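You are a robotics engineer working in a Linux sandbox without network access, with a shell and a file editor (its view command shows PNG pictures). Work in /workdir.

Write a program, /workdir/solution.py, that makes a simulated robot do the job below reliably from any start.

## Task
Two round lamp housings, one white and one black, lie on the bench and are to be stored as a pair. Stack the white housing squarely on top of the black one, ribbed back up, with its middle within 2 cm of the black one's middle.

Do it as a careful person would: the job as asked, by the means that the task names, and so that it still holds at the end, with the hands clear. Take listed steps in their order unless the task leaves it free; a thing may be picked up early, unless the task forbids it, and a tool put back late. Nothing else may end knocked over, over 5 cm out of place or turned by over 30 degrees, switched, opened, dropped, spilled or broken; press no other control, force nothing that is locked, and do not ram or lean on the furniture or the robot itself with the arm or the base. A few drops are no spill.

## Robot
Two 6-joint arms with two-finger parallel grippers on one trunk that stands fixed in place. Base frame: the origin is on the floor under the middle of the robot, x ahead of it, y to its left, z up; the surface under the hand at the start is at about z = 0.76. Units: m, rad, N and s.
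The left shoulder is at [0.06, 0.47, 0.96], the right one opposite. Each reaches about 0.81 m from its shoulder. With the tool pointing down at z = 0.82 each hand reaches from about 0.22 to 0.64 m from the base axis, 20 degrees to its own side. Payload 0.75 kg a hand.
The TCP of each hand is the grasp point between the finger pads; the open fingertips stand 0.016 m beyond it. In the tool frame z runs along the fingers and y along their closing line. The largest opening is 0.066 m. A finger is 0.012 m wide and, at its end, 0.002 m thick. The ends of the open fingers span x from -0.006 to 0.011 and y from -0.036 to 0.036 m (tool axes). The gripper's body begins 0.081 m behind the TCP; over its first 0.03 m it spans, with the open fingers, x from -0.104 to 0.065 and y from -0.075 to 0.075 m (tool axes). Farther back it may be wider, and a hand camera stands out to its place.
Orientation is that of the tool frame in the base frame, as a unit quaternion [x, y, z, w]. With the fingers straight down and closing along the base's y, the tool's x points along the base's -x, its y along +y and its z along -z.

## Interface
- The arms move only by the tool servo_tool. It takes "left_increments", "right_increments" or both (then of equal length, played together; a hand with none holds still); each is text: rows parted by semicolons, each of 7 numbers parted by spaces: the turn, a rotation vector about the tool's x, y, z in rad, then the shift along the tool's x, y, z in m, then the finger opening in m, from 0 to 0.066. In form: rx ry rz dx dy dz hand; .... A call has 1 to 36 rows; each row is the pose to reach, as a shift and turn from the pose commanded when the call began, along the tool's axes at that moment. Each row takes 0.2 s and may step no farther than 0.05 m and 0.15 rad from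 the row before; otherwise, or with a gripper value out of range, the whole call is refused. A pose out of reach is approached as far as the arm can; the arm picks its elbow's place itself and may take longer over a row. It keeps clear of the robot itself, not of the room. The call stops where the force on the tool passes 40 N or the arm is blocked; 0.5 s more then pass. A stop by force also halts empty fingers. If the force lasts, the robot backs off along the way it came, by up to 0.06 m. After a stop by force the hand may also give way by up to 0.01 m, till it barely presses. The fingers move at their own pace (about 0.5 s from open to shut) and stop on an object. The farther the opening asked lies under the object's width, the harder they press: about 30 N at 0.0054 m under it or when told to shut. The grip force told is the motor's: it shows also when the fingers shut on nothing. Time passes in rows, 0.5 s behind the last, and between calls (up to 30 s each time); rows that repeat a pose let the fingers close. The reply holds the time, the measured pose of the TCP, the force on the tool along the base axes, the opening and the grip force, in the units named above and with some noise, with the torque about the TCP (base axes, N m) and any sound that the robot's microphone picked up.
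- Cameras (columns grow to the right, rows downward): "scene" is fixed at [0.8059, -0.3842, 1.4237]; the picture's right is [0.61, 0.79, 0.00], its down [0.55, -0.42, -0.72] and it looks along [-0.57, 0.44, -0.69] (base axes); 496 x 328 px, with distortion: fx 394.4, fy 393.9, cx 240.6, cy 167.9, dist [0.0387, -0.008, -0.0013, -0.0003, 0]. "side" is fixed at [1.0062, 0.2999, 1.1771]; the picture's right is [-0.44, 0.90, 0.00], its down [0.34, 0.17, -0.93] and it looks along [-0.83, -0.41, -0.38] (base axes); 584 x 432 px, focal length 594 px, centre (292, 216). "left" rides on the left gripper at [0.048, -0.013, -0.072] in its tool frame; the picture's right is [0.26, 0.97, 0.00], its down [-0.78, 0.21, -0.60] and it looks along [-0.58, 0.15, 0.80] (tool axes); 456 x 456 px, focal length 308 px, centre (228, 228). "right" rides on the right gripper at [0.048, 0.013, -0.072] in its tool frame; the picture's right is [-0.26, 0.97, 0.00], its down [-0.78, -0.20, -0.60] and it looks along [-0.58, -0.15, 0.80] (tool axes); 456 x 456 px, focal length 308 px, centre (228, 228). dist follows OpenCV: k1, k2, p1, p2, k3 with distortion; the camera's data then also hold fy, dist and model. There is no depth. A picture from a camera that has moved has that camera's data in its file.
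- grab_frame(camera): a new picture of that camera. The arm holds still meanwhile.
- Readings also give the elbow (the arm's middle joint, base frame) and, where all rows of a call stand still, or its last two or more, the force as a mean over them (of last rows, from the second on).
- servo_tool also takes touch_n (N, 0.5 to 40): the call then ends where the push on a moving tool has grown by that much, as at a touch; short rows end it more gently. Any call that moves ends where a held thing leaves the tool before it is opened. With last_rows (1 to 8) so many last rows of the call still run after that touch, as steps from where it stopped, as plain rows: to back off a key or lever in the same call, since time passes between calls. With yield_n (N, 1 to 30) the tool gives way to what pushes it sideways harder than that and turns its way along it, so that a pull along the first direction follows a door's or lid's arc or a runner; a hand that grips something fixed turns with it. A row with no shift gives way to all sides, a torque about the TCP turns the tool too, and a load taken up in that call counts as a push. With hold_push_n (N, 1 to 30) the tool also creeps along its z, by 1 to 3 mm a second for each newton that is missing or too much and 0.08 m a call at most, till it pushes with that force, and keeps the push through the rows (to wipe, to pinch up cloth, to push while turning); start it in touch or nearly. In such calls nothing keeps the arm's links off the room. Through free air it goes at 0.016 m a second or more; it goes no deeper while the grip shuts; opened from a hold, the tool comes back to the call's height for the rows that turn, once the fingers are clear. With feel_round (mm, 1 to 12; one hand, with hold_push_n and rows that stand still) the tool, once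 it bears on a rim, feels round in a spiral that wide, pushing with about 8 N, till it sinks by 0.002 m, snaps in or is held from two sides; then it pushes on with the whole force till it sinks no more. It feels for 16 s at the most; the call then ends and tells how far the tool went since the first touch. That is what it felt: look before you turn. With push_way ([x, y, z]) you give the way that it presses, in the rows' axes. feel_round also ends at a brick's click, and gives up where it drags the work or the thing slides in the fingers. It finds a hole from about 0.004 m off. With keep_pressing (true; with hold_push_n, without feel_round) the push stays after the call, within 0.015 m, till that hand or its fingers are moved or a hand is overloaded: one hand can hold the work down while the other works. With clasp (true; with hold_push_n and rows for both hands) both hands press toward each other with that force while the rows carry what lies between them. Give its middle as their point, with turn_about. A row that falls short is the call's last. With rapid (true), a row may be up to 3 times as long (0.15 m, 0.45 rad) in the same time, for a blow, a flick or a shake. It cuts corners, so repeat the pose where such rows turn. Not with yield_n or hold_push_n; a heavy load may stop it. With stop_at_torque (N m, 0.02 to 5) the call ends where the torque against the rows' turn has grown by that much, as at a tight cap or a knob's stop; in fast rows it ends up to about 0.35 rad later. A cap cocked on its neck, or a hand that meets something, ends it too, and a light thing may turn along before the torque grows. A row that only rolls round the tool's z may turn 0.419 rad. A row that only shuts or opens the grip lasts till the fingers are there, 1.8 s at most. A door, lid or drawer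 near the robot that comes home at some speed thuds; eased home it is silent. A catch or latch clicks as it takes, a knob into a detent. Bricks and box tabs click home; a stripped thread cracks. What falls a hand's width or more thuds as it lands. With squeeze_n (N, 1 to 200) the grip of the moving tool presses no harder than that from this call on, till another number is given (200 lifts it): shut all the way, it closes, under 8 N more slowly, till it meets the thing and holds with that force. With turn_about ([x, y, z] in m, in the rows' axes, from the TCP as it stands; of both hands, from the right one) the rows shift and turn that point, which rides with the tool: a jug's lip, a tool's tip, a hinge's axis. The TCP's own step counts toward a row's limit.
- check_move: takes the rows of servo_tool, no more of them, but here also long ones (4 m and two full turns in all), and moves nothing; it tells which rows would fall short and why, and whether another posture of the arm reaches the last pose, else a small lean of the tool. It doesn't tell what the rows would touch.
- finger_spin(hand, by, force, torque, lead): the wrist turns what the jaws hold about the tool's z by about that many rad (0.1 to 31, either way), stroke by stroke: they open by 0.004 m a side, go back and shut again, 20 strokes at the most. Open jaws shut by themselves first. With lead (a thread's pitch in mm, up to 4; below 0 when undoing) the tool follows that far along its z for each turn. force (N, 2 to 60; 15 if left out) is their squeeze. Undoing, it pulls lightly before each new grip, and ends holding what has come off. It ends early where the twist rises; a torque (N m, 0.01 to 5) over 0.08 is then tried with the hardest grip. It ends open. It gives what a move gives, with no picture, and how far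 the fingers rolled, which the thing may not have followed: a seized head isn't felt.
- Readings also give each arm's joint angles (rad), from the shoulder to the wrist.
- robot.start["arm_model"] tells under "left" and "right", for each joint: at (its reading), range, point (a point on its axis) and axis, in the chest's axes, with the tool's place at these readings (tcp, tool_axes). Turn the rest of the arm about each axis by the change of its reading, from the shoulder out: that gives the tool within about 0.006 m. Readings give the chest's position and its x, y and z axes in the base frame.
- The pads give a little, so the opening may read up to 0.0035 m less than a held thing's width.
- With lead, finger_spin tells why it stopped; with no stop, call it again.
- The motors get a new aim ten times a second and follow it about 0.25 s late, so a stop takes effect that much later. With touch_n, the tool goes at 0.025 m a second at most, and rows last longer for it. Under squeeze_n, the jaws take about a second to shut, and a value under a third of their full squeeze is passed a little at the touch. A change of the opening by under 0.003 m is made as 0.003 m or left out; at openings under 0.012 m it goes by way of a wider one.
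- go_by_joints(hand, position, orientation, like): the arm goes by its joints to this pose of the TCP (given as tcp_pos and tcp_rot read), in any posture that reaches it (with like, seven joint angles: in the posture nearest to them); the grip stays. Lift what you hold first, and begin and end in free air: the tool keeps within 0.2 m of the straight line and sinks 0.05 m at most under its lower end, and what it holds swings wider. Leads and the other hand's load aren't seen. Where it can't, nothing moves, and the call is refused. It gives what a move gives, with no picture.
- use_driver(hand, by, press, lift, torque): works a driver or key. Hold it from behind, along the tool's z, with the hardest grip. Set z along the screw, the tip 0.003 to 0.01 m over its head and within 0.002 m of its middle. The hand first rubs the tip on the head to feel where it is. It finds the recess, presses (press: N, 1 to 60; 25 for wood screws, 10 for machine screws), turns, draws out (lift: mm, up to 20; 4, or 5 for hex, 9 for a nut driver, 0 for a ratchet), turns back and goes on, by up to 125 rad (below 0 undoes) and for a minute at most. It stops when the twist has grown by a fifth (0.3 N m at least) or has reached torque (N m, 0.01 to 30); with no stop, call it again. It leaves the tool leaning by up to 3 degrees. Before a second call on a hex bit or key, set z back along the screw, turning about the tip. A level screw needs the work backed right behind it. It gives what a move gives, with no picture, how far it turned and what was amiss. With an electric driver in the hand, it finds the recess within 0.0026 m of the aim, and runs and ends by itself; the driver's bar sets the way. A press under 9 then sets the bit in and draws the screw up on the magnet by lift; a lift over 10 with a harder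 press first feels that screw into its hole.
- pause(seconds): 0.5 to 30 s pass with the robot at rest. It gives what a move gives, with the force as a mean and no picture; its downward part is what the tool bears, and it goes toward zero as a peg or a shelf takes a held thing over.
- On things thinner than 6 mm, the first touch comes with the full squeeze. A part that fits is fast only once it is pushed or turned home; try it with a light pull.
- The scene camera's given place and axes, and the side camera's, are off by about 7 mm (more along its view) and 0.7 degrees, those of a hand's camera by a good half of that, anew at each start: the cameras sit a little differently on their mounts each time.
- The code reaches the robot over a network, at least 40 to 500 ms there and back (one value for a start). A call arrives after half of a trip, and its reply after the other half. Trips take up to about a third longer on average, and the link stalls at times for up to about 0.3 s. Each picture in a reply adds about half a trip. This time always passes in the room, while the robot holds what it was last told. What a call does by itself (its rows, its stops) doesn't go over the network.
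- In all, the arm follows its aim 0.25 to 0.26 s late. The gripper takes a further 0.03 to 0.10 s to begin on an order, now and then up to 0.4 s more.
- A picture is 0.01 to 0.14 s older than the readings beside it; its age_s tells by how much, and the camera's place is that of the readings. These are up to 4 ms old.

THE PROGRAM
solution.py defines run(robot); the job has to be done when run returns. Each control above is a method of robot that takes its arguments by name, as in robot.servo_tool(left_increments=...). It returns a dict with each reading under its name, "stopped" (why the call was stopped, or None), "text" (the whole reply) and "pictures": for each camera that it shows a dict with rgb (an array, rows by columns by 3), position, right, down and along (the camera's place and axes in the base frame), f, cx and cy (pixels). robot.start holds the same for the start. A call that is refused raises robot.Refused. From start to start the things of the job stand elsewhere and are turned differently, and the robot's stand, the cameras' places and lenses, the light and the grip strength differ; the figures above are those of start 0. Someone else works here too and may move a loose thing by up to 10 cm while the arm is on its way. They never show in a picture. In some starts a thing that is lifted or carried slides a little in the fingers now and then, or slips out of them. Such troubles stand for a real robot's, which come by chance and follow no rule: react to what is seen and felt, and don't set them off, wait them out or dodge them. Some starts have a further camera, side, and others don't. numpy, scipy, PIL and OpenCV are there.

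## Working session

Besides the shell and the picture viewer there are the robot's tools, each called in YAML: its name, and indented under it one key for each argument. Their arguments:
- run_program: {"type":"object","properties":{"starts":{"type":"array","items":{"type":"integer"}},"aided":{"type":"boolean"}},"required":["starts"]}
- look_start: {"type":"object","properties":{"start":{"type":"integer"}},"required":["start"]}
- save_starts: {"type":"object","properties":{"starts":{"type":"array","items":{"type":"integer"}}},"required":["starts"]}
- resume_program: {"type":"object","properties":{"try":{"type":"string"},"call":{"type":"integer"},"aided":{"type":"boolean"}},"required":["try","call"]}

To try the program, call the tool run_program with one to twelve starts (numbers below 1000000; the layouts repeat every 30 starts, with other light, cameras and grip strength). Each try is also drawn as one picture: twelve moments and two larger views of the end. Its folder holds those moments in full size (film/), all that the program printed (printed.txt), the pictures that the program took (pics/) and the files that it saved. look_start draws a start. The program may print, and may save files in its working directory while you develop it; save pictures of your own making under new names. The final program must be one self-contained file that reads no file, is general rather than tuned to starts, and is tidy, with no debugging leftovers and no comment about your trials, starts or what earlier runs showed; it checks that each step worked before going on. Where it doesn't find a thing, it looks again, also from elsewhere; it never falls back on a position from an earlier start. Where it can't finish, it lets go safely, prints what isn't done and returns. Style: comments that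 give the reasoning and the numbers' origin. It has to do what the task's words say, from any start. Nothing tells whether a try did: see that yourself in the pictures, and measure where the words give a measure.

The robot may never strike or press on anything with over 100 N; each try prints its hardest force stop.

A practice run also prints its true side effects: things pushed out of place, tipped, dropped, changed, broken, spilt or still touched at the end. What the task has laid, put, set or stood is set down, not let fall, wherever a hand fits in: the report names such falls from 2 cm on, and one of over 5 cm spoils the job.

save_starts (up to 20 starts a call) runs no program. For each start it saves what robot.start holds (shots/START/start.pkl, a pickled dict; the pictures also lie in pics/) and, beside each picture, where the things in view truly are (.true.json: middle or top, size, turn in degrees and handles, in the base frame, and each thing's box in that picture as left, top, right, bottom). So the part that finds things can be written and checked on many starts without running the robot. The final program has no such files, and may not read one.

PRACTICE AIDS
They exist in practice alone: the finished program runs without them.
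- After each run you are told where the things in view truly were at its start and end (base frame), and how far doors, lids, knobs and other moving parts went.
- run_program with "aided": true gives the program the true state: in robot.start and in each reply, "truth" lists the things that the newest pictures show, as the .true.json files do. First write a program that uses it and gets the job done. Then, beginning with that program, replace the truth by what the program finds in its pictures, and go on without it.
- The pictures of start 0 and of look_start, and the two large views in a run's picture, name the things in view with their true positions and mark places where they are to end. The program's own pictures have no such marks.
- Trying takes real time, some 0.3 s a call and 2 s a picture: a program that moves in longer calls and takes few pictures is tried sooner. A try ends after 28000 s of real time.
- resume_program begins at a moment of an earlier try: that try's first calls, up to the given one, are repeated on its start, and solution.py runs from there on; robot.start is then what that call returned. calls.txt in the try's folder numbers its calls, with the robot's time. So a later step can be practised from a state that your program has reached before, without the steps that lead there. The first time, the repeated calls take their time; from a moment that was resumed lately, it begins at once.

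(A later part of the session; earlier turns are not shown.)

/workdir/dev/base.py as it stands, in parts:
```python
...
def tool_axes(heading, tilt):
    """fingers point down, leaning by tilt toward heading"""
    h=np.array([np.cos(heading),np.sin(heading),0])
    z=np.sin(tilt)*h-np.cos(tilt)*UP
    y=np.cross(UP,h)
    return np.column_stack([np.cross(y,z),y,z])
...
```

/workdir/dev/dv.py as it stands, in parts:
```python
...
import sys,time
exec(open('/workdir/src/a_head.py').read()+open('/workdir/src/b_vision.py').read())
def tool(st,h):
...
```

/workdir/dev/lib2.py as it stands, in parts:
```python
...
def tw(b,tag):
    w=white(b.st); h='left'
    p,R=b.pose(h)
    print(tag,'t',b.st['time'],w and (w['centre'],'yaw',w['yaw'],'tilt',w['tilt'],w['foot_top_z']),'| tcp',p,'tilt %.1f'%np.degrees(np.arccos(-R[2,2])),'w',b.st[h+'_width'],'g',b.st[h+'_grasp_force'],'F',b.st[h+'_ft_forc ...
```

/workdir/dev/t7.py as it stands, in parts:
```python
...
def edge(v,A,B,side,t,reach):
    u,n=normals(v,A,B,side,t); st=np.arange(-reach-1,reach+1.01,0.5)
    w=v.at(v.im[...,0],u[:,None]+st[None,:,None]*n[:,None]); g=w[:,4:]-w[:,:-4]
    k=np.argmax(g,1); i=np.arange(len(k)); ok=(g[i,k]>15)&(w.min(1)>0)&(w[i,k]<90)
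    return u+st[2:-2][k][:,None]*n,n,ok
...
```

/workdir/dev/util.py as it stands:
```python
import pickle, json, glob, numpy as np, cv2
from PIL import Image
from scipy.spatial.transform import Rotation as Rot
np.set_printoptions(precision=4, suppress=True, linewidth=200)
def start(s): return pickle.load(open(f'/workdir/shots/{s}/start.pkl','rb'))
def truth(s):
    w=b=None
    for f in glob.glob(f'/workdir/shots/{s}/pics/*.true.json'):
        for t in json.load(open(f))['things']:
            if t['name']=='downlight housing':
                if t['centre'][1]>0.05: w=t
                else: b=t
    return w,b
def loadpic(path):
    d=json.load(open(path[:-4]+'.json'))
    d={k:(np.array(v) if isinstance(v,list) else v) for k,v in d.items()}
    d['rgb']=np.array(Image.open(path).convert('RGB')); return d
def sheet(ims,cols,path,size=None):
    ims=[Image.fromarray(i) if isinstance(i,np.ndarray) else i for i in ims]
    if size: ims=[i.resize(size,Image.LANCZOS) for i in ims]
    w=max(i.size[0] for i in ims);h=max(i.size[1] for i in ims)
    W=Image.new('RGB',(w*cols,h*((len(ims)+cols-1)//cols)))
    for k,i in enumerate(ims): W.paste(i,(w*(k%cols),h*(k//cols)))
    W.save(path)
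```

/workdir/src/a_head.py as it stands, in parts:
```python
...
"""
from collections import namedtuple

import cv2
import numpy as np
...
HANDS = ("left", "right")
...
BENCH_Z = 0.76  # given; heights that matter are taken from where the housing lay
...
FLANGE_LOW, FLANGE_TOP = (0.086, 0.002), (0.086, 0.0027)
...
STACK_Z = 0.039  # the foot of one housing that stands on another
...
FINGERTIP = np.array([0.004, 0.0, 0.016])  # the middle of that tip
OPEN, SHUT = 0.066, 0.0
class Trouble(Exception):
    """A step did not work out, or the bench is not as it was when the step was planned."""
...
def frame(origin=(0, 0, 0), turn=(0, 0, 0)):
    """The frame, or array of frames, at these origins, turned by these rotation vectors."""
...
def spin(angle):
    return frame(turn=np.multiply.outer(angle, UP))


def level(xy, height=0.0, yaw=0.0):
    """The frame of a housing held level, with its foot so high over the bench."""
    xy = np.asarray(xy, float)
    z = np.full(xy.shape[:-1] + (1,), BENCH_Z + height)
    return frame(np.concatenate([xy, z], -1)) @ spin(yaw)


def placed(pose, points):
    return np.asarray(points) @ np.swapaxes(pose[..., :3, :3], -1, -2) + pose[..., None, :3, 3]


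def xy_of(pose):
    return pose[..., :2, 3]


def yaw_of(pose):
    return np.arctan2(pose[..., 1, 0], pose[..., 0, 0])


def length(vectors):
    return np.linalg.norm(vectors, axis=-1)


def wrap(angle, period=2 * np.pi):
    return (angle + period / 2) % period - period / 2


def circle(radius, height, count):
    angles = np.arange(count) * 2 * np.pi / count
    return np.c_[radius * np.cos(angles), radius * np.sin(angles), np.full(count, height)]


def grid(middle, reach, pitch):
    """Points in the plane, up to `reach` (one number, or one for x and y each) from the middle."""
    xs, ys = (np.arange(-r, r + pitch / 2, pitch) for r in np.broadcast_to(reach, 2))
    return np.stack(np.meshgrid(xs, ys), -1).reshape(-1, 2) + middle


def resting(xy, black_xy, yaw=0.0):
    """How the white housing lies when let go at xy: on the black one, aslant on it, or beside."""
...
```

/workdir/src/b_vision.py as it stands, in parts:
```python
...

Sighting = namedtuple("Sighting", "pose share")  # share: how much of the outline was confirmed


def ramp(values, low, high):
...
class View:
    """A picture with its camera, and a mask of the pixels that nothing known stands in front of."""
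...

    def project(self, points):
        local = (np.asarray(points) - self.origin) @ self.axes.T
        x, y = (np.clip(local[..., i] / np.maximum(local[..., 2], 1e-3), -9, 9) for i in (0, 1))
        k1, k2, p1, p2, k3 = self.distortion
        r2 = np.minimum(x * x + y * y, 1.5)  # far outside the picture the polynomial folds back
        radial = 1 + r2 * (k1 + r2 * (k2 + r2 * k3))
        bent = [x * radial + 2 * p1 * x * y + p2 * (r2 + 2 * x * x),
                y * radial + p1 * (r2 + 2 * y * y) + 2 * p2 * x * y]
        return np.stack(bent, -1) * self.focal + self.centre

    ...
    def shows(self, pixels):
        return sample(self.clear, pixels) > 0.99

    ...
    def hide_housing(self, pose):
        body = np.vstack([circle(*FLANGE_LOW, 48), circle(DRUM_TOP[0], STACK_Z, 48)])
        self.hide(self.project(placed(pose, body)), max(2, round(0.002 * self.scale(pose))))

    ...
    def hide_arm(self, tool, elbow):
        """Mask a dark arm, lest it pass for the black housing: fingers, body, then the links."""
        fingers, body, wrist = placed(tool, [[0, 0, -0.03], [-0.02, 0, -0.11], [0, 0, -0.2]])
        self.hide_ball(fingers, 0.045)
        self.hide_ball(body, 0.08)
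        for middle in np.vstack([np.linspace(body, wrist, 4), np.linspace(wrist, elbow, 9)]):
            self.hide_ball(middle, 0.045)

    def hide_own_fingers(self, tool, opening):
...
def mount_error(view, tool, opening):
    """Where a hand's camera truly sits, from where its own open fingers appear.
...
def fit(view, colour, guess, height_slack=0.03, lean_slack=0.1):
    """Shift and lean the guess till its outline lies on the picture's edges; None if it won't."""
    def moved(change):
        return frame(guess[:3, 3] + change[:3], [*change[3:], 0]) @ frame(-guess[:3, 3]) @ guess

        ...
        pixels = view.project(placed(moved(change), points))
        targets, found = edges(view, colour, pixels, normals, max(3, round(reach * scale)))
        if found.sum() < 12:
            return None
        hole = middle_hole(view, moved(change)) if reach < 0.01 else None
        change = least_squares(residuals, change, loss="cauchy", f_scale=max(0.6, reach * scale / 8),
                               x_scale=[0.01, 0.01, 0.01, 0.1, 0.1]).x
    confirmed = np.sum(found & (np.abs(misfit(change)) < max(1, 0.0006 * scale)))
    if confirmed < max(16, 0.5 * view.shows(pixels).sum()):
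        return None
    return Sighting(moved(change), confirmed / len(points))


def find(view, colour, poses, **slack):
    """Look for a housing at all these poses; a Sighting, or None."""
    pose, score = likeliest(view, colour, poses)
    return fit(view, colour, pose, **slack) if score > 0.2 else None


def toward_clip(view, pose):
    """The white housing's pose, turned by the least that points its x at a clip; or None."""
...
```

View /workdir/dev/tmp.png

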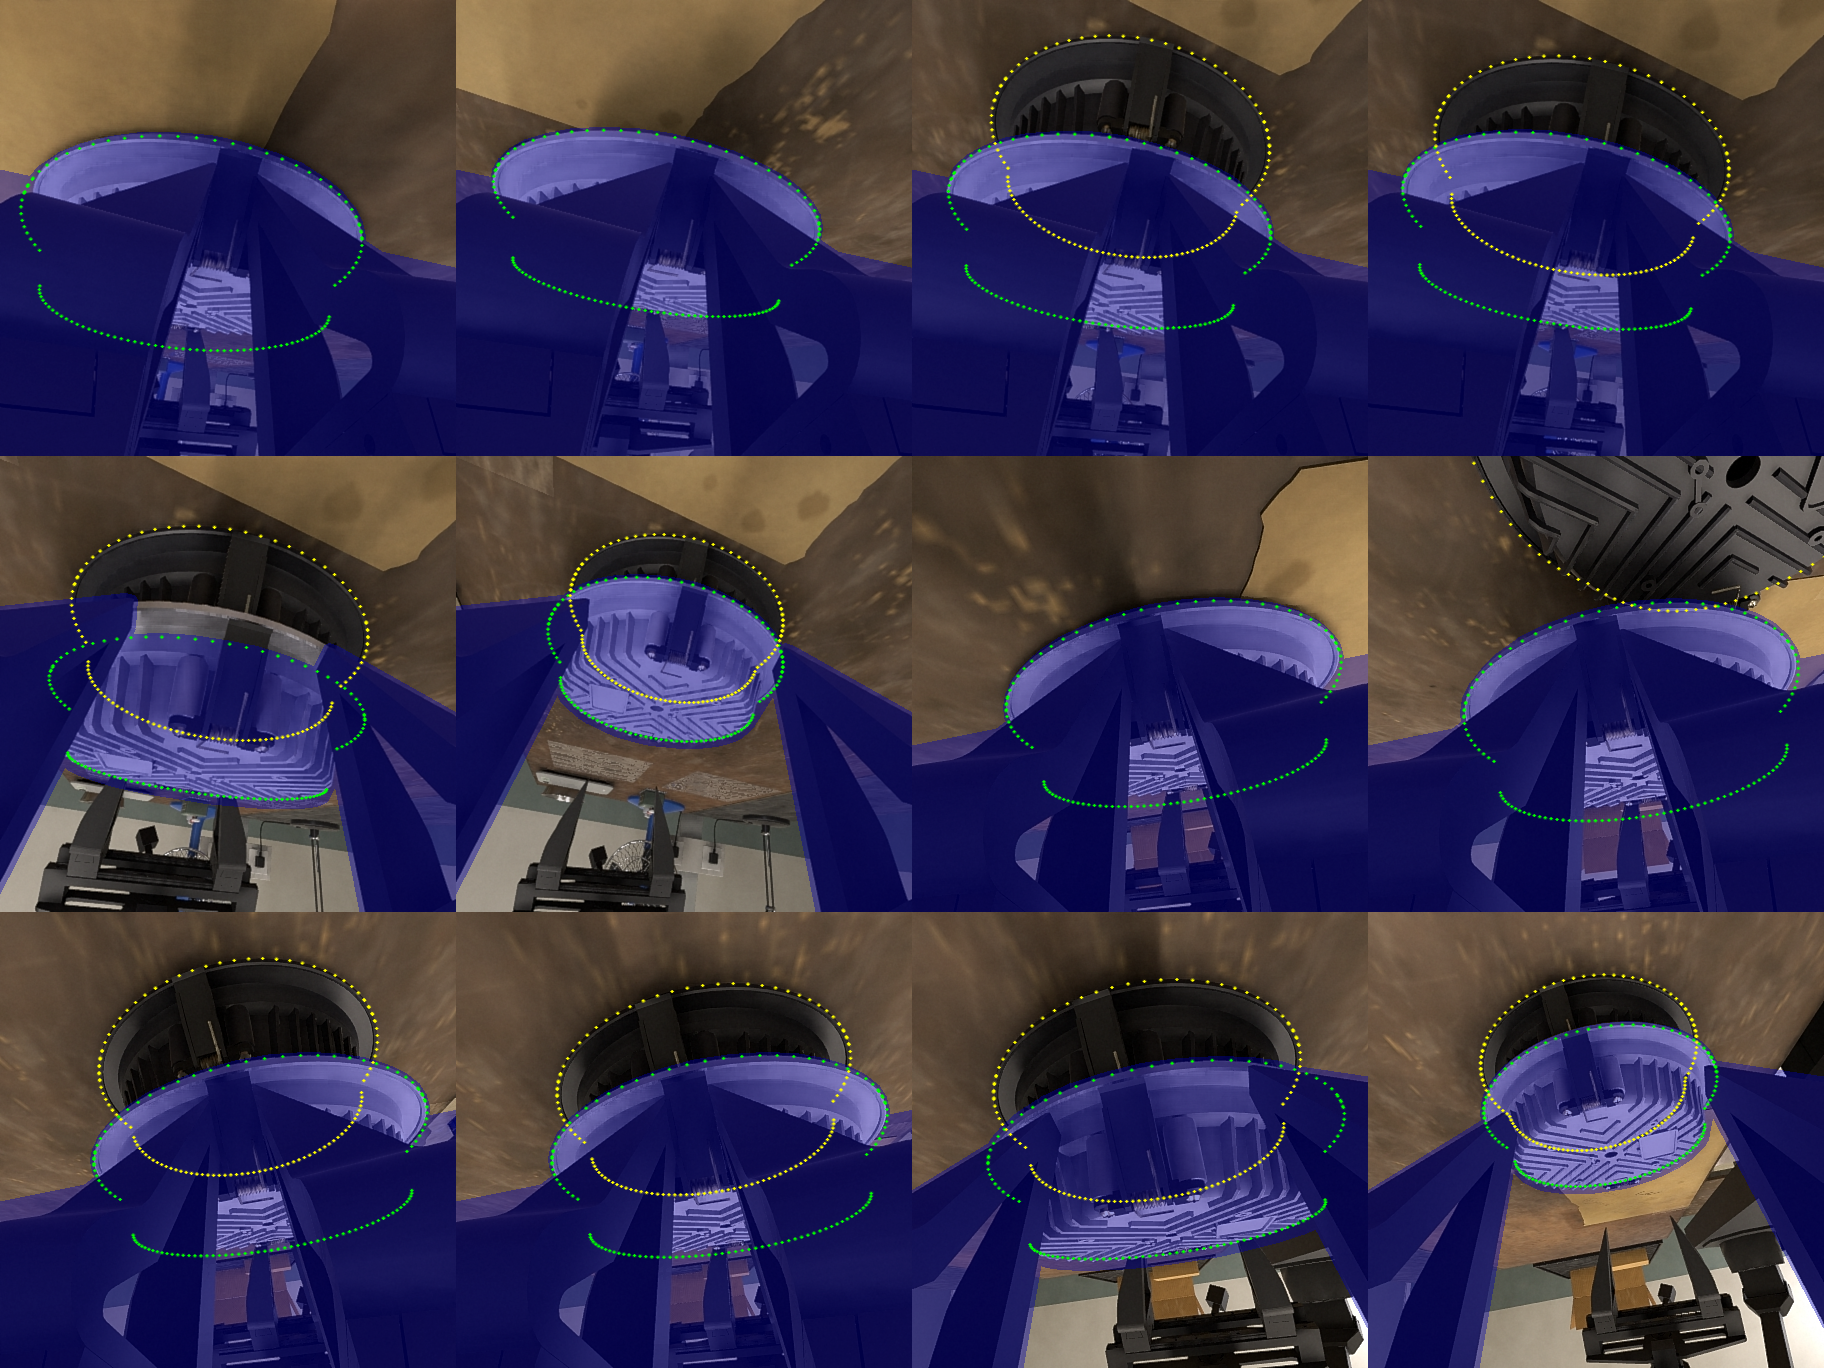

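```bash
cd /workdir/src; cat > c_robot.py <<'EOF'
# --------------------------------------------------------------------------------- the robot

class Arms:
    """Moves the hands to frames in the base frame, and tells which frames suit an arm."""

    def __init__(self, robot):
        self.robot = robot
        self.state = robot.start
        self.jaws = dict.fromkeys(HANDS, OPEN)

    def tool(self, hand):
        turn = Rotation.from_quat(self.state[f"{hand}_tcp_rot"]).as_rotvec()
        return frame(self.state[f"{hand}_tcp_pos"], turn)

    def opening(self, hand):
        return self.state[f"{hand}_width"]

    def ease(self, hand, tools):
        """1 where the arm reaches a tool frame freely, falling to 0 where it just stalls."""
        model = self.robot.start["arm_model"][hand]
        joints = np.array([model["point"][i] for i in (1, 3, 5)] + [model["tcp"]])
        upper, fore, to_tcp = length(np.diff(joints, axis=0))
        shoulder = joints[0] + self.robot.start["chest position"]
        wrist = tools[..., :3, 3] - to_tcp * tools[..., :3, 2] - shoulder
        stretch, level_part = length(wrist), length(wrist[..., :2])
        # The forearm's slope with the elbow up, by the law of cosines.
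        cosine = np.clip((stretch ** 2 + fore ** 2 - upper ** 2) / (2 * stretch * fore), -1, 1)
        slope = np.arctan2(wrist[..., 2], level_part) - np.arccos(cosine)
        along = np.sum(wrist[..., :2] * tools[..., :2, 2], -1) / level_part
        bend = np.arccos(np.clip(np.cos(slope) * along + np.sin(slope) * tools[..., 2, 2], -1, 1))
        # An arm stalls within 6 mm of its full stretch and within 10 degrees of a straight wrist,
        # and the wrist's range ends at 1.83 rad.
        margins = [(upper + fore - 0.006 - stretch) / 0.04, (bend - 0.175) / 0.35, (1.8 - bend) / 0.2]
        return np.minimum(np.min(margins, axis=0), 1)

    def move(self, goals, step=0.03):
        """Move these hands together in straight lines, by at most `step` a row.

        The rows are reckoned from where a hand is, not from where it was told to be. What friction
        held back in the last move is thereby made up for in this one.
        """
        changes = {}
        for hand, goal in goals.items():
            change = np.linalg.inv(self.tool(hand)) @ goal
            changes[hand] = np.r_[Rotation.from_matrix(change[:3, :3]).as_rotvec(), change[:3, 3]]
        turn = min(4 * step, 0.14)  # turns slow down along with the shifts
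        rows = max(max(length(c[:3]) / turn, length(c[3:]) / step) for c in changes.values())
        rows = int(np.clip(np.ceil(rows), 1, 35))
        # The last row is repeated, so that the arm is at rest for the readings and pictures.
        self.play(changes, np.minimum(np.arange(1, rows + 2) / rows, 1))

    def settle(self, goals, step, within, tries=4):
        """Move, and move again while friction leaves a hand short; gives the largest miss."""
        for _ in range(tries):
            self.move(goals, step)
            miss = max(length((goal - self.tool(hand))[:3, 3]) for hand, goal in goals.items())
            if miss < within:
                break
        return miss

    def set_jaws(self, hands, opening):
        self.jaws.update(dict.fromkeys(hands, opening))
        # Four rows at rest cover the gripper's delay of up to 0.5 s and its stroke of 0.5 s.
        self.play(dict.fromkeys(hands, np.zeros(6)), np.ones(4))

    def play(self, changes, shares):
        increments = {
            f"{hand}_increments": "; ".join(
                " ".join(f"{value:.5f}" for value in [*share * change, self.jaws[hand]])
                for share in shares)
            for hand, change in changes.items()}
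        try:
            self.state = self.robot.servo_tool(**increments)
        except self.robot.Refused as refusal:
            raise Trouble(f"a move was refused: {refusal}") from refusal
        if self.state["stopped"]:
            raise Trouble(f"a move was stopped: {self.state['stopped']}")


class Eyes:
    """Takes pictures and makes Views of them, with the robot's own parts masked."""

    def __init__(self, robot, arms):
        self.robot, self.arms = robot, arms
        pictures = robot.start["pictures"]
        self.fixed = [camera for camera in pictures if camera not in HANDS]
        self.tool_from_camera = {
            hand: np.linalg.inv(View(pictures[hand]).frame()) @ arms.tool(hand) for hand in HANDS}
        self.mounts = dict.fromkeys(HANDS, (np.zeros(3), 0.0))

    def view(self, camera):
        view = View(self.robot.grab_frame(camera=camera)["pictures"][camera])
        if camera in HANDS:
            tool, opening = view.frame() @ self.tool_from_camera[camera], self.arms.opening(camera)
            # The dark fingers don't show against every background: go on till they did.
            if self.mounts[camera][1] < 0.8 and opening > 0.06:
                found = mount_error(view, tool, opening)
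                self.mounts[camera] = max(self.mounts[camera], found, key=lambda mount: mount[1])
            view.origin += tool[:3, :3] @ self.mounts[camera][0]
            view.hide_own_fingers(tool, opening)
        for hand in HANDS:
            if hand != camera:
                view.hide_arm(self.arms.tool(hand), self.arms.state[f"{hand}_elbow"])
        return view


EOF
cat > d_job.py <<'EOF'
# ----------------------------------------------------------------------------------- the job

# Where the fingertips go, as (radius, height) in the housing's frame. At GRIP they lie on the lower
# half of the clip's blade, 4 mm outside the hinge's bosses and 11 mm over the flange. From the two
# places before it the hand's camera has the whole housing between the open fingers.
HOVER, NEAR, GRIP = (0.10, 0.10), (0.088, 0.055), (0.080, 0.014)
WATCH = (0.10, 0.13)
CLIP_WIDTH = (0.009, 0.017)  # 14 mm, less up to 3.5 mm that the pads give; the bosses are 32 mm

# The fingers lean outward from the housing. Under 15 degrees their broad roots touch its back, and
# under 25 two grippers' bodies come too close above it; past 45 the camera nears the bench.
ONE_HAND_TILTS = np.radians([15, 20, 25, 30, 35, 40, 45])
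TWO_HAND_TILTS = ONE_HAND_TILTS[2:]
CLIP_OF = {"left": spin(0.0), "right": spin(np.pi)}  # with two hands, x points to the left one's

FETCH_Z = 0.016  # clears the card's edge though one hand lets it sag
CARRY_Z = STACK_Z + 0.013  # clears the black one though friction leaves a hand some mm low
CLEAR_Z = 0.13  # empty fingertips this high pass 5 cm over the finished stack
MEETING_DISTANCE = 0.225  # leaves 53 mm between the flanges for the fingers
GOOD, ALLOWED = 0.008, 0.02  # offsets between the middles: aimed at, and given
ROUNDS = 12

BENCH = grid((0.5, 0.0), (0.32, 0.65), 0.01)  # all that lies within the arms' reach
# (x, y, heading) for the left hand to look from, 27 cm up; the right hand's are their mirror image.
# The first two also take the arms out of the fixed cameras' view.
LOOKOUTS = [(0.30, 0.42, -0.7), (0.30, 0.42, 0.1), (0.34, 0.15, 0.0), (0.45, 0.20, -0.5)]


def hand_at(station, tilt):
    """The tool's frame in the housing's: fingers astride the clip, pointing down and inward."""
    radius, height = station
    return frame((radius, 0, height), (0, np.pi + tilt, 0)) @ spin(np.pi) @ spin(np.pi) @ frame(-FINGERTIP)


def as_it_lies(pose):
    """A seen pose with the errors of height and lean taken out, by what the housing can lie on."""
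    lean = np.arccos(pose[2, 2])
    if lean > 0.16:  # more than a hand's reading errs, less than the 13 degrees on the black one
        return frame((0, 0, BENCH_Z + FLANGE_TOP[0] * np.sin(lean) - pose[2, 3])) @ pose
    on_top = pose[2, 3] - BENCH_Z > STACK_Z / 2
    return level(xy_of(pose), STACK_Z * on_top, yaw_of(pose))


def between(start, end, share):
    turn = Rotation.from_matrix(end[:3, :3] @ start[:3, :3].T).as_rotvec()
    origin = start[:3, 3] + share * (end - start)[:3, 3]
    return frame(origin, share * turn) @ frame(-start[:3, 3]) @ start


class Hold:
    """The white housing in one or both hands, which move as one rigid body with it."""

    def __init__(self, arms, pose, seen):
        self.arms = arms
        self.pose = pose
        self.grips = {hand: np.linalg.inv(pose) @ arms.tool(hand) for hand in seen}
        self.in_tool = {hand: np.linalg.inv(arms.tool(hand)) @ seen[hand] for hand in seen}

    def hands(self):
        """Those that still have their clip."""
        return [hand for hand in self.grips if self.arms.opening(hand) > CLIP_WIDTH[0]]

    def carry(self, goal, step=0.012):
        """In short legs: after each, what friction did to the hands' heights is put right."""
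        start = self.pose
        turn = Rotation.from_matrix(goal[:3, :3] @ start[:3, :3].T).magnitude()
        legs = int(np.ceil(max(length((goal - start)[:3, 3]) / 0.04, turn / 0.25, 1)))
        for leg in range(1, legs + 1):
            self.pose = between(start, goal, leg / legs)
            goals = {hand: self.pose @ grip for hand, grip in self.grips.items()}
            miss = self.arms.settle(goals, step, within=0.004 if leg == legs else 0.007, tries=3)
            if len(self.hands()) < len(self.grips):
                raise Trouble("a clip has slipped out of the fingers")
            if miss > 0.012:
                raise Trouble("an arm does not follow")

    def lower(self, goal):
        """Aim 2 mm low with the hands that still hold, so that the housing surely bears."""
        goals = {hand: frame((0, 0, -0.002)) @ goal @ self.grips[hand] for hand in self.hands()}
        if goals:
            self.arms.settle(goals, step=0.005, within=0.004, tries=3)


class Job:
    def __init__(self, robot):
        self.arms = Arms(robot)
        self.eyes = Eyes(robot, self.arms)
        self.white = None  # its frame
        self.black = None  # its xy
        self.offset = np.inf  # between the middles, where one picture shows the two stacked
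        self.trim = dict.fromkeys(HANDS, 0.0)  # added to GRIP's radius after a missed pinch

    # ---- looking

    def survey(self):
        """Find both housings afresh, if need be from other places."""
        for lookout in [None, *LOOKOUTS]:
            if lookout:
                x, y, heading = lookout
                self.arms.move({hand: level((x, side * y), 0.27, np.pi + side * heading)
                                @ hand_at((0, 0), 0) for hand, side in zip(HANDS, (1, -1))})
            if self.look_round():
                return
        raise Trouble("the two housings are not both to be seen")

    def look_round(self):
        """Take each housing from the camera that tells it best; False if one is in no picture."""
        poses = level(BENCH)
        white_poses = poses
        if self.black is not None:
            white_poses = np.vstack([poses, resting(grid(self.black, 0.15, 0.008), self.black)])
        whites, blacks, offsets = [], [], []
        for camera in [*HANDS, *self.eyes.fixed]:
            view = self.eyes.view(camera)

            def doubt(pose):
                # A hand's camera is turned by some degrees; a fixed one is off by 1 to 2 cm.
                return 0.06 * length(pose[:3, 3] - view.origin) if camera in HANDS else 0.018

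            white = find(view, "white", white_poses)
            if white is not None:
                turned = toward_clip(view, white)
                if turned is not None:
                    whites.append((doubt(white), turned))
                view.hide_housing(white)
            black = find(view, "black", poses)
            if black is not None:
                blacks.append((doubt(black), xy_of(black)))
                if white is not None and abs(white[2, 3] - black[2, 3] - STACK_Z) < 0.012:
                    offsets.append((doubt(white), length(xy_of(white) - xy_of(black))))
        if not (whites and blacks):
            return False
        self.white = as_it_lies(min(whites, key=lambda entry: entry[0])[1])
        self.black = min(blacks, key=lambda entry: entry[0])[1]
        self.offset = min(offsets)[1] if offsets else np.inf
        return True

    def see_white(self, hand, expected, within):
        """The white housing as this hand's camera has it, x toward the clip that it is to take."""
        view = self.eyes.view(hand)
        shifts = grid(0, 0.048, 0.006)
        pose = find(view, "white", frame(np.c_[shifts, np.zeros(len(shifts))]) @ expected)
        pose = None if pose is None else toward_clip(view, pose)
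        if (pose is None or length(xy_of(pose) - xy_of(expected)) > within
                or abs(wrap(yaw_of(pose) - yaw_of(expected))) > 0.3):
            raise Trouble("the white housing is not where it was")
        return pose

    def check_black(self, hand):
        black = find(self.eyes.view(hand), "black", level(grid(self.black, 0.048, 0.006)))
        if black is None or length(xy_of(black) - self.black) > 0.035:
            raise Trouble("the black housing is not where it was")

    def black_below(self, hold):
        """From the held housing's middle to the black one's.

        Both are taken from the same picture, so that the camera's errors drop out.
        """
        for cameras in (list(hold.grips), self.eyes.fixed):
            shifts = []
            for camera in cameras:
                view = self.eyes.view(camera)
                if camera in HANDS:
                    held = self.arms.tool(camera) @ hold.in_tool[camera]
                    white = fit(view, "white", held, height_slack=0.003, lean_slack=0.03)
                    white = held if white is None else white
                else:
                    white = find(view, "white", level(grid(xy_of(hold.pose), 0.04, 0.008), CARRY_Z))
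                if white is None:
                    continue
                view.hide_housing(white)
                black = find(view, "black", level(grid(xy_of(white), 0.15, 0.006)),
                             height_slack=0.005, lean_slack=0.05)
                if black is not None:
                    shifts.append(xy_of(black) - xy_of(white))
            if shifts:
                return np.mean(shifts, axis=0)
        raise Trouble("the black housing is not to be seen below the white one")

    # ---- planning

    def best_tilt(self, hand, paths, tilts):
        """For each path of housing frames: the hand's ease at its worst moment, and the tilt."""
        eases = []
        for tilt in tilts:
            tools = paths @ hand_at(GRIP, tilt)
            camera = placed(tools, [[0.048, 0, -0.072]])[..., 0, :]  # the gripper's lowest part
            fouls = (length(camera[..., :2] - self.black) < 0.13) & (camera[..., 2] < BENCH_Z + 0.065)
            ease = np.where(fouls, -9, self.arms.ease(hand, tools)).min(-1)
            eases.append(ease - 0.5 * abs(tilt - 0.45))  # a clip holds best at 25 to 30 degrees
        return np.max(eases, axis=0), tilts[np.argmax(eases, axis=0)]

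    def plan_stacking(self, whites):
        """Of these poses, the easiest to carry onto the black one with both hands.

        Gives its ease, the pose and each hand's tilt.
        """
        xy, yaw = xy_of(whites), yaw_of(whites)
        aloft = [level(xy + share * (self.black - xy), CARRY_Z, yaw) for share in (0, 0.5, 1)]
        paths = np.stack([whites, *aloft], axis=1)
        (left, left_tilt), (right, right_tilt) = (
            self.best_tilt(hand, paths @ CLIP_OF[hand], TWO_HAND_TILTS) for hand in HANDS)
        ease = np.minimum(left, right)
        best = np.argmax(ease + 0.2 * (left + right))
        return ease[best], whites[best], {"left": left_tilt[best], "right": right_tilt[best]}

    def meeting_places(self):
        """Poses beside the black housing that the white one can be brought to in a straight line."""
        start = xy_of(self.white)
        spots = self.black + circle(MEETING_DISTANCE, 0, 72)[:, :2]
        ways = start + np.linspace(0, 1, 12)[:, None, None] * (spots - start)
        passing = length(ways - self.black).min(0)
        spots = spots[passing > min(0.2, length(start - self.black) - 0.002)]
        # There is bench as near to the robot as a housing lies; nearer may be its edge.
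        inland = spots[:, 0] >= min(start[0], self.black[0], spots[:, 0].max())
        return level(spots[inland, None], 0, np.radians(np.arange(0, 360, 5))).reshape(-1, 4, 4)

    def plan_fetch(self, meeting):
        """The hand that brings the housing there, its tilt, and the housing's frame before and after."""
        options = []
        for hand in HANDS:
            end = meeting @ CLIP_OF[hand]
            for start in (self.white, self.white @ spin(np.pi)):
                path = np.array([between(start, end, share) for share in np.linspace(0, 1, 5)])
                ease, tilt = self.best_tilt(hand, path, ONE_HAND_TILTS)
                options.append((ease, hand, tilt, start, end))
        return max(options, key=lambda option: option[0])[1:]

    # ---- acting

    def advance(self):
        """Do the next step from what the survey found."""
        ease, white, tilts = self.plan_stacking(np.array([self.white, self.white @ spin(np.pi)]))
        best_ease, meeting, meeting_tilts = self.plan_stacking(self.meeting_places())
        on_bench = self.white[2, 3] < BENCH_Z + 0.001
        if on_bench and ease < min(0.5, best_ease - 0.3):
            self.fetch(meeting, meeting_tilts)
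        else:
            self.stack(white, tilts)

    def pinch(self, clips, tilts, aside=None):
        """Close in on the clips by the hands' own cameras and shut the jaws on them.

        Gives the housing as each hand saw it last. The other hand may go `aside` meanwhile.
        """
        seen = dict(clips)
        for station, within in ((HOVER, 0.04), (NEAR, 0.012)):
            goals = {hand: seen[hand] @ hand_at(station, tilts[hand]) for hand in seen}
            if self.arms.settle({**goals, **(aside or {})}, 0.03, within=0.008, tries=3) > 0.02:
                raise Trouble("an arm does not reach the white housing")
            seen = {hand: self.see_white(hand, seen[hand], within) for hand in seen}
        goals = {hand: seen[hand] @ frame((self.trim[hand], 0, 0)) @ hand_at(GRIP, tilts[hand])
                 for hand in seen}
        if self.arms.settle(goals, 0.01, within=0.0018) > 0.005:
            raise Trouble("the fingers do not get down beside the clip")
        self.arms.set_jaws(list(seen), SHUT)
        missed = [h for h in seen if not CLIP_WIDTH[0] < self.arms.opening(h) < CLIP_WIDTH[1]]
        for hand in missed:
            # Too wide is on the bosses, so too far in; shut on nothing is too far out.
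            too_far_in = self.arms.opening(hand) > CLIP_WIDTH[0]
            self.trim[hand] = np.clip(self.trim[hand] + (0.002 if too_far_in else -0.002), -0.004, 0.004)
        if missed:
            raise Trouble("the fingers have missed the clip")
        return seen

    def fetch(self, meeting, meeting_tilts):
        """One hand brings the white housing to the meeting pose; the other watches the black one."""
        hand, tilt, start, end = self.plan_fetch(meeting)
        other = HANDS[1 - HANDS.index(hand)]
        watch = level(self.black, 0, yaw_of(meeting)) @ CLIP_OF[other] @ hand_at(WATCH, meeting_tilts[other])
        print(f"Fetching the white housing with the {hand} hand.")
        seen = self.pinch({hand: start}, {hand: tilt}, aside={other: watch})
        hold = Hold(self.arms, as_it_lies(seen[hand]), seen)
        start = hold.pose
        # The far side sags by about 3 degrees, so it is raised by that much.
        raised = frame((0, 0, FETCH_Z), (0, 0.05, 0))
        try:
            hold.carry(start @ raised, step=0.005)
            parts = int(np.ceil(length(xy_of(end) - xy_of(start)) / 0.12))
            for share in np.linspace(0, 1, parts + 1)[1:]:
                self.check_black(other)
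                hold.carry(between(start, end, share) @ raised)
        finally:
            hold.lower(level(xy_of(hold.pose), 0, yaw_of(hold.pose)))

    def stack(self, white, tilts):
        """Both hands lift the white housing, centre it over the black one and set it down."""
        print("Stacking with both hands.")
        seen = self.pinch({hand: white @ CLIP_OF[hand] for hand in HANDS}, tilts)
        hold = Hold(self.arms, as_it_lies(between(seen["left"], seen["right"] @ spin(np.pi), 0.5)), seen)
        origin, yaw = xy_of(hold.pose), yaw_of(hold.pose)
        try:
            hold.carry(level(origin, CARRY_Z, yaw), step=0.008)
            for _ in range(4):
                hold.carry(level(self.black, CARRY_Z, yaw))
                shift = self.black_below(hold)
                self.black = xy_of(hold.pose) + shift
                if length(shift) < 0.004:
                    break
        except Trouble:
            if len(hold.hands()) == 2:
                hold.carry(level(origin, CARRY_Z, yaw))
            raise
        finally:
            hold.lower(resting(xy_of(hold.pose), self.black, yaw))

    def withdraw(self, height=CLEAR_Z):
        """Open the jaws and draw the hands back along their fingers, up to that height."""
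        for _ in range(3):
            try:
                if min(self.arms.opening(hand) for hand in HANDS) < 0.06:
                    self.arms.set_jaws(HANDS, OPEN)
                goals = {}
                for hand in HANDS:
                    tool = self.arms.tool(hand)
                    rise = BENCH_Z + height - placed(tool, [FINGERTIP])[0, 2]
                    if rise > 0.01:
                        goals[hand] = tool @ frame((0, 0, rise / min(tool[2, 2], -0.5)))
                if goals:
                    self.arms.settle(goals, 0.015, within=0.02, tries=2)
                return
            except Trouble as trouble:
                print(f"While letting go, {trouble}.")


def run(robot):
    job = Job(robot)
    for remaining in range(ROUNDS, -1, -1):
        job.offset = np.inf
        try:
            job.survey()
            if job.offset < GOOD or remaining == 0:
                break
            job.advance()
        except Trouble as trouble:
            print(f"Looking again, as {trouble}.")
        job.withdraw()
    job.withdraw(CLEAR_Z + 0.06)
    if job.offset < ALLOWED:
        print(f"Done: the white housing lies on the black one, {job.offset * 1000:.0f} mm off its middle.")
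    else:
        print("Not done: the white housing is not seen to lie on the black one within 2 cm of its middle.")
EOF
python3 - <<'EOF'
import re
p='/workdir/src/b_vision.py'; s=open(p).read()
s=s.replace('''Sighting = namedtuple("Sighting", "pose share")  # share: how much of the outline was confirmed

''','')
s=s.replace('''    if confirmed < max(16, 0.5 * view.shows(pixels).sum()):
        return None
    return Sighting(moved(change), confirmed / len(points))''','''    return moved(change) if confirmed >= max(16, 0.5 * view.shows(pixels).sum()) else None''')
s=s.replace('a Sighting, or None."""','its fitted pose, or None."""')
s=s.replace('''    def project(self, points):''','''    def frame(self):
        return frame(self.origin, Rotation.from_matrix(self.axes.T).as_rotvec())

    def project(self, points):''')
open(p,'w').write(s)
p='/workdir/src/a_head.py'; s=open(p).read()
s=s.replace('from collections import namedtuple\n\n','')
open(p,'w').write(s)
p='/workdir/src/d_job.py'; s=open(p).read()
s=s.replace(' @ spin(np.pi) @ spin(np.pi) @ frame(-FINGERTIP)',' @ frame(-FINGERTIP)')
open(p,'w').write(s)
EOF
cd /workdir/dev; cat > p1.py <<'EOF'
from util import *
import glob
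exec(''.join(open(f).read() for f in sorted(glob.glob('/workdir/src/[a-d]_*.py'))))
import base
T=hand_at((0.08,0.014),0.4); print(T[:3,:3]); print(base.tool_axes(np.pi,0.4))
class R: pass
for s in range(30):
    r=R(); r.start=start(s); tw,tb=truth(s)
    j=Job(r); j.white=level(tw['centre'][:2],0,np.radians(tw['yaw'])); j.black=np.array(tb['centre'][:2])
    e0,w,t0=j.plan_stacking(np.array([j.white,j.white@spin(np.pi)]))
    e,m,t=j.plan_stacking(j.meeting_places())
    hand,tilt,a,b=j.plan_fetch(m)
    ef=j.best_tilt(hand,np.array([between(a,b,k) for k in np.linspace(0,1,5)]),ONE_HAND_TILTS)[0]
    print(s,xy_of(j.white),j.black,'direct %.2f | meet %.2f'%(e0,e),xy_of(m).round(3),round(np.degrees(yaw_of(m))),np.degrees(list(t.values())).round(),'| fetch',hand,round(np.degrees(tilt)),'%.2f'%ef,round(np.degrees(yaw_of(a))))
EOF
time python3 p1.py
```

```text
[[-0.9211  0.     -0.3894]
 [ 0.      1.      0.    ]
 [ 0.3894  0.     -0.9211]]
[[ 0.9211 -0.     -0.3894]
 [-0.     -1.      0.    ]
 [-0.3894  0.     -0.9211]]
0 [0.468 0.122] [ 0.38  -0.169] direct -3.17 | meet 0.99 [0.493 0.026] 95 [25. 25.] | fetch left 15 0.82 140
1 [0.518 0.172] [ 0.352 -0.109] direct -4.93 | meet 0.99 [0.511 0.05 ] 85 [25. 25.] | fetch left 15 0.91 140
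2 [0.468 0.422] [ 0.367 -0.106] direct -8.78 | meet 0.99 [0.496 0.078] 80 [25. 25.] | fetch left 35 0.89 140
3 [0.518 0.222] [ 0.464 -0.082] direct -5.77 | meet 0.88 [0.464 0.143] 85 [30. 40.] | fetch left 15 0.79 140
4 [0.518 0.172] [ 0.465 -0.178] direct -4.92 | meet 0.83 [0.465 0.047] 100 [45. 25.] | fetch left 15 0.91 140
5 [0.468 0.172] [ 0.322 -0.139] direct -4.01 | meet 0.99 [ 0.517 -0.027] 95 [25. 25.] | fetch left 15 0.63 140
6 [0.468 0.322] [ 0.399 -0.067] direct -6.80 | meet 0.99 [0.419 0.157] 75 [25. 25.] | fetch left 45 0.83 140
7 [0.568 0.172] [ 0.472 -0.17 ] direct -5.87 | meet 0.83 [0.472 0.055] 100 [45. 30.] | fetch left 15 0.91 140
8 [0.468 0.322] [ 0.37  -0.048] direct -6.79 | meet 0.99 [0.37  0.177] 80 [25. 25.] | fetch left 45 0.83 140
9 [0.468 0.172] [ 0.347 -0.154] direct -4.02 | meet 0.99 [ 0.519 -0.009] 90 [25. 25.] | fetch left 15 0.61 140
10 [0.518 0.372] [ 0.352 -0.061] direct -8.54 | meet 0.99 [0.391 0.161] 85 [25. 25.] | fetch left 40 0.84 140
11 [0.518 0.172] [ 0.458 -0.191] direct -4.93 | meet 0.83 [0.478 0.033] 100 [45. 25.] | fetch left 15 0.91 140
12 [0.518 0.172] [ 0.451 -0.13 ] direct -4.92 | meet 0.96 [0.451 0.095] 95 [30. 30.] | fetch left 15 0.91 140
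13 [0.568 0.222] [ 0.446 -0.106] direct -6.69 | meet 0.96 [0.446 0.119] 85 [30. 25.] | fetch left 15 0.91 140
14 [0.468 0.172] [ 0.314 -0.169] direct -4.01 | meet 0.99 [ 0.509 -0.057] 100 [25. 25.] | fetch left 15 0.49 140
15 [0.518 0.172] [ 0.367 -0.169] direct -4.92 | meet 0.99 [0.512 0.003] 90 [25. 25.] | fetch left 15 0.91 140
16 [0.468 0.422] [ 0.364 -0.166] direct -8.78 | meet 0.99 [ 0.523 -0.007] 90 [25. 25.] | fetch left 40 0.88 140
17 [0.468 0.422] [ 0.331 -0.067] direct -8.78 | meet 0.99 [0.408 0.144] 85 [25. 25.] | fetch left 15 0.91 -40
18 [0.468 0.322] [ 0.404 -0.082] direct -6.79 | meet 0.99 [0.443 0.14 ] 75 [25. 25.] | fetch left 45 0.83 140
19 [0.468 0.222] [ 0.412 -0.098] direct -4.90 | meet 0.99 [0.451 0.124] 80 [25. 25.] | fetch left 45 0.83 140
20 [0.568 0.222] [ 0.437 -0.167] direct -6.68 | meet 0.92 [0.457 0.057] 100 [35. 25.] | fetch left 15 0.91 140
21 [0.518 0.172] [ 0.452 -0.157] direct -4.92 | meet 0.92 [0.452 0.068] 100 [35. 30.] | fetch left 15 0.91 140
22 [0.568 0.172] [ 0.433 -0.193] direct -5.87 | meet 0.88 [0.472 0.029] 100 [40. 25.] | fetch left 15 0.91 140
23 [0.518 0.172] [ 0.469 -0.138] direct -4.92 | meet 0.88 [0.469 0.087] 95 [40. 35.] | fetch left 15 0.91 140
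24 [0.468 0.222] [ 0.401 -0.054] direct -4.90 | meet 0.98 [0.401 0.171] 75 [25. 25.] | fetch left 45 0.83 140
25 [0.468 0.122] [ 0.369 -0.191] direct -3.16 | meet 0.96 [ 0.528 -0.032] 95 [30. 25.] | fetch left 20 0.46 140
26 [0.518 0.172] [ 0.456 -0.131] direct -4.92 | meet 0.93 [0.456 0.094] 95 [30. 30.] | fetch left 15 0.90 140
27 [0.518 0.172] [ 0.465 -0.154] direct -4.92 | meet 0.90 [0.465 0.071] 100 [35. 35.] | fetch left 15 0.91 140
28 [0.518 0.172] [ 0.411 -0.229] direct -4.93 | meet 0.80 [ 0.506 -0.025] 100 [45. 25.] | fetch left 15 0.91 140
29 [0.518 0.272] [ 0.392 -0.111] direct -6.67 | meet 0.99 [0.469 0.1  ] 80 [25. 25.] | fetch left 45 0.80 140
real	0m1.330s
user	0m1.281s
sys	0m0.163s
```

```bash
cd /workdir/dev; python3 - <<'EOF'
p='/workdir/src/d_job.py'; s=open(p).read()
s=s.replace("return frame((radius, 0, height), (0, np.pi + tilt, 0)) @ frame(-FINGERTIP)","return frame((radius, 0, height), (0, tilt, 0)) @ frame(turn=(np.pi, 0, 0)) @ frame(-FINGERTIP)")
s=s.replace("best = np.argmax(ease + 0.2 * (left + right))","best = np.argmax(ease + 0.2 * (left + right) - length(xy - xy_of(self.white)))")
open(p,'w').write(s)
EOF
cat >> p1.py <<'EOF'
    print('      ',[(j.arms.ease('left',np.array([between(j.white,m,k) for k in (0,.25,.5,.75,1)])@hand_at(GRIP,t))*10).round().astype(int).tolist() for t in np.radians([15,25,35,45])])
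EOF
python3 p1.py
```

```text
[[ 0.9211  0.     -0.3894]
 [ 0.     -1.     -0.    ]
 [-0.3894  0.     -0.9211]]
[[ 0.9211 -0.     -0.3894]
 [-0.     -1.      0.    ]
 [-0.3894  0.     -0.9211]]
0 [0.468 0.122] [ 0.38  -0.169] direct -3.15 | meet 0.99 [0.438 0.048] 100 [25. 25.] | fetch left 15 0.88 140
       [[10, 10, 10, 10, 10], [2, 3, 5, 8, 10], [-3, -2, 2, 6, 9], [6, 6, 6, 8, 10]]
1 [0.518 0.172] [ 0.352 -0.109] direct -4.91 | meet 0.99 [0.464 0.086] 85 [25. 25.] | fetch left 15 0.91 140
       [[10, 10, 10, 10, 10], [3, 6, 9, 10, 10], [-2, 3, 8, 10, 10], [5, 7, 10, 10, 10]]
2 [0.468 0.422] [ 0.367 -0.106] direct -8.80 | meet 0.99 [0.406 0.116] 80 [25. 25.] | fetch left 20 0.91 -40
       [[8, 9, 10, 10, 10], [7, 8, 10, 10, 10], [10, 10, 10, 10, 10], [10, 10, 10, 10, 10]]
3 [0.518 0.222] [ 0.464 -0.082] direct -5.76 | meet 0.66 [0.464 0.143] 80 [40. 30.] | fetch left 15 0.85 140
       [[9, 10, 10, 10, 10], [2, 6, 10, 10, 10], [0, 5, 10, 10, 10], [7, 10, 10, 10, 10]]
4 [0.518 0.172] [ 0.465 -0.178] direct -4.90 | meet 0.83 [0.465 0.047] 100 [45. 30.] | fetch left 15 0.91 140
       [[10, 10, 10, 10, 10], [3, 5, 7, 10, 10], [-2, 1, 4, 7, 10], [5, 6, 7, 9, 10]]
5 [0.468 0.172] [ 0.322 -0.139] direct -4.00 | meet 0.99 [0.417 0.065] 85 [25. 25.] | fetch left 15 0.71 140
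       [[8, 9, 10, 10, 10], [0, 3, 7, 10, 10], [-1, 2, 6, 10, 10], [8, 8, 10, 10, 10]]
6 [0.468 0.322] [ 0.399 -0.067] direct -6.81 | meet 0.99 [0.399 0.158] 75 [25. 25.] | fetch left 45 0.83 140
       [[6, 8, 10, 10, 10], [2, 6, 10, 10, 10], [5, 8, 10, 10, 10], [10, 10, 10, 10, 10]]
7 [0.568 0.172] [ 0.472 -0.17 ] direct -5.84 | meet 0.83 [0.472 0.055] 100 [45. 30.] | fetch left 20 0.92 140
       [[10, 10, 10, 10, 10], [6, 7, 9, 10, 10], [0, 2, 5, 8, 10], [3, 5, 7, 10, 10]]
8 [0.468 0.322] [ 0.37  -0.048] direct -6.80 | meet 0.96 [0.37  0.177] 85 [25. 30.] | fetch left 15 0.90 -40
       [[6, 7, 9, 10, 10], [2, 5, 8, 10, 10], [5, 8, 10, 10, 10], [10, 10, 10, 10, 10]]
9 [0.468 0.172] [ 0.347 -0.154] direct -4.01 | meet 0.99 [0.424 0.057] 85 [25. 25.] | fetch left 15 0.71 140
       [[8, 9, 10, 10, 10], [0, 3, 7, 10, 10], [-1, 2, 6, 10, 10], [8, 8, 10, 10, 10]]
10 [0.518 0.372] [ 0.352 -0.061] direct -8.55 | meet 0.99 [0.372 0.163] 85 [25. 25.] | fetch left 15 0.83 140
       [[9, 10, 10, 10, 10], [6, 8, 9, 10, 10], [7, 9, 10, 10, 10], [10, 10, 10, 10, 10]]
11 [0.518 0.172] [ 0.458 -0.191] direct -4.91 | meet 0.73 [0.458 0.034] 100 [45. 25.] | fetch left 15 0.91 140
       [[10, 10, 10, 10, 10], [3, 5, 7, 9, 10], [-2, 1, 4, 7, 10], [5, 6, 7, 9, 10]]
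12 [0.518 0.172] [ 0.451 -0.13 ] direct -4.91 | meet 0.92 [0.451 0.095] 95 [35. 30.] | fetch left 15 0.91 140
       [[10, 10, 10, 10, 10], [3, 5, 7, 10, 10], [-2, 2, 6, 9, 10], [5, 7, 9, 10, 10]]
13 [0.568 0.222] [ 0.446 -0.106] direct -6.67 | meet 0.92 [0.446 0.119] 85 [35. 30.] | fetch left 15 0.91 140
       [[10, 10, 10, 10, 10], [5, 8, 10, 10, 10], [1, 6, 10, 10, 10], [5, 9, 10, 10, 10]]
14 [0.468 0.172] [ 0.314 -0.169] direct -4.00 | meet 0.99 [0.409 0.035] 85 [25. 25.] | fetch left 15 0.71 140
       [[8, 9, 10, 10, 10], [0, 3, 6, 10, 10], [-1, 1, 5, 10, 10], [8, 8, 9, 10, 10]]
15 [0.518 0.172] [ 0.367 -0.169] direct -4.91 | meet 0.99 [0.462 0.035] 95 [25. 25.] | fetch left 15 0.91 140
       [[10, 10, 10, 10, 10], [3, 5, 8, 10, 10], [-2, 1, 5, 9, 10], [5, 6, 8, 10, 10]]
16 [0.468 0.422] [ 0.364 -0.166] direct -8.80 | meet 0.99 [0.403 0.056] 95 [25. 25.] | fetch left 15 0.91 -40
       [[8, 8, 9, 10, 10], [7, 6, 6, 8, 10], [10, 9, 8, 9, 10], [10, 10, 10, 10, 10]]
17 [0.468 0.422] [ 0.331 -0.067] direct -8.80 | meet 0.99 [0.389 0.15 ] 85 [25. 25.] | fetch left 20 0.95 -40
       [[8, 9, 10, 10, 10], [7, 8, 9, 10, 10], [10, 10, 10, 10, 10], [10, 10, 10, 10, 10]]
18 [0.468 0.322] [ 0.404 -0.082] direct -6.80 | meet 0.99 [0.424 0.142] 75 [25. 25.] | fetch left 45 0.83 140
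       [[6, 9, 10, 10, 10], [2, 6, 10, 10, 10], [5, 8, 10, 10, 10], [10, 10, 10, 10, 10]]
19 [0.468 0.222] [ 0.412 -0.098] direct -4.90 | meet 0.99 [0.432 0.126] 80 [25. 25.] | fetch left 45 0.79 140
       [[7, 9, 10, 10, 10], [0, 4, 8, 10, 10], [1, 4, 9, 10, 10], [10, 10, 10, 10, 10]]
20 [0.568 0.222] [ 0.437 -0.167] direct -6.66 | meet 0.92 [0.457 0.057] 100 [35. 30.] | fetch left 15 0.91 140
       [[10, 10, 10, 10, 10], [5, 6, 8, 10, 10], [1, 3, 6, 8, 10], [5, 7, 8, 10, 10]]
21 [0.518 0.172] [ 0.452 -0.157] direct -4.90 | meet 0.91 [0.452 0.068] 100 [35. 30.] | fetch left 15 0.91 140
       [[10, 10, 10, 10, 10], [3, 4, 6, 9, 10], [-2, 1, 4, 7, 10], [5, 6, 8, 10, 10]]
22 [0.568 0.172] [ 0.433 -0.193] direct -5.84 | meet 0.83 [0.491 0.024] 95 [45. 25.] | fetch left 20 0.92 140
       [[10, 10, 10, 10, 10], [6, 8, 10, 10, 10], [0, 3, 7, 10, 10], [3, 5, 8, 10, 10]]
23 [0.518 0.172] [ 0.469 -0.138] direct -4.91 | meet 0.83 [0.469 0.087] 90 [45. 30.] | fetch left 15 0.91 140
       [[10, 10, 10, 10, 10], [3, 5, 9, 10, 10], [-2, 2, 7, 10, 10], [5, 7, 10, 10, 10]]
24 [0.468 0.222] [ 0.401 -0.054] direct -4.90 | meet 0.96 [0.401 0.171] 80 [25. 30.] | fetch left 45 0.79 140
       [[7, 8, 10, 10, 10], [0, 4, 8, 10, 10], [1, 5, 9, 10, 10], [10, 10, 10, 10, 10]]
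25 [0.468 0.122] [ 0.369 -0.191] direct -3.14 | meet 0.96 [0.446 0.02 ] 100 [30. 25.] | fetch left 15 0.88 140
       [[10, 10, 10, 10, 10], [2, 3, 5, 9, 10], [-3, -2, 2, 5, 9], [6, 5, 6, 8, 10]]
26 [0.518 0.172] [ 0.456 -0.131] direct -4.90 | meet 0.88 [0.456 0.094] 90 [40. 30.] | fetch left 15 0.91 140
       [[10, 10, 10, 10, 10], [3, 5, 8, 10, 10], [-2, 2, 7, 10, 10], [5, 7, 10, 10, 10]]
27 [0.518 0.172] [ 0.465 -0.154] direct -4.90 | meet 0.83 [0.465 0.071] 95 [45. 30.] | fetch left 15 0.91 140
       [[10, 10, 10, 10, 10], [3, 5, 8, 10, 10], [-2, 2, 5, 9, 10], [5, 6, 9, 10, 10]]
28 [0.518 0.172] [ 0.411 -0.229] direct -4.91 | meet 0.67 [ 0.469 -0.012] 100 [45. 25.] | fetch left 15 0.91 140
       [[10, 10, 10, 10, 10], [3, 5, 7, 10, 10], [-2, 0, 3, 7, 10], [5, 5, 6, 8, 10]]
29 [0.518 0.272] [ 0.392 -0.111] direct -6.67 | meet 0.99 [0.469 0.1  ] 80 [25. 25.] | fetch left 15 0.79 140
       [[9, 10, 10, 10, 10], [3, 7, 10, 10, 10], [3, 6, 10, 10, 10], [9, 10, 10, 10, 10]]
```

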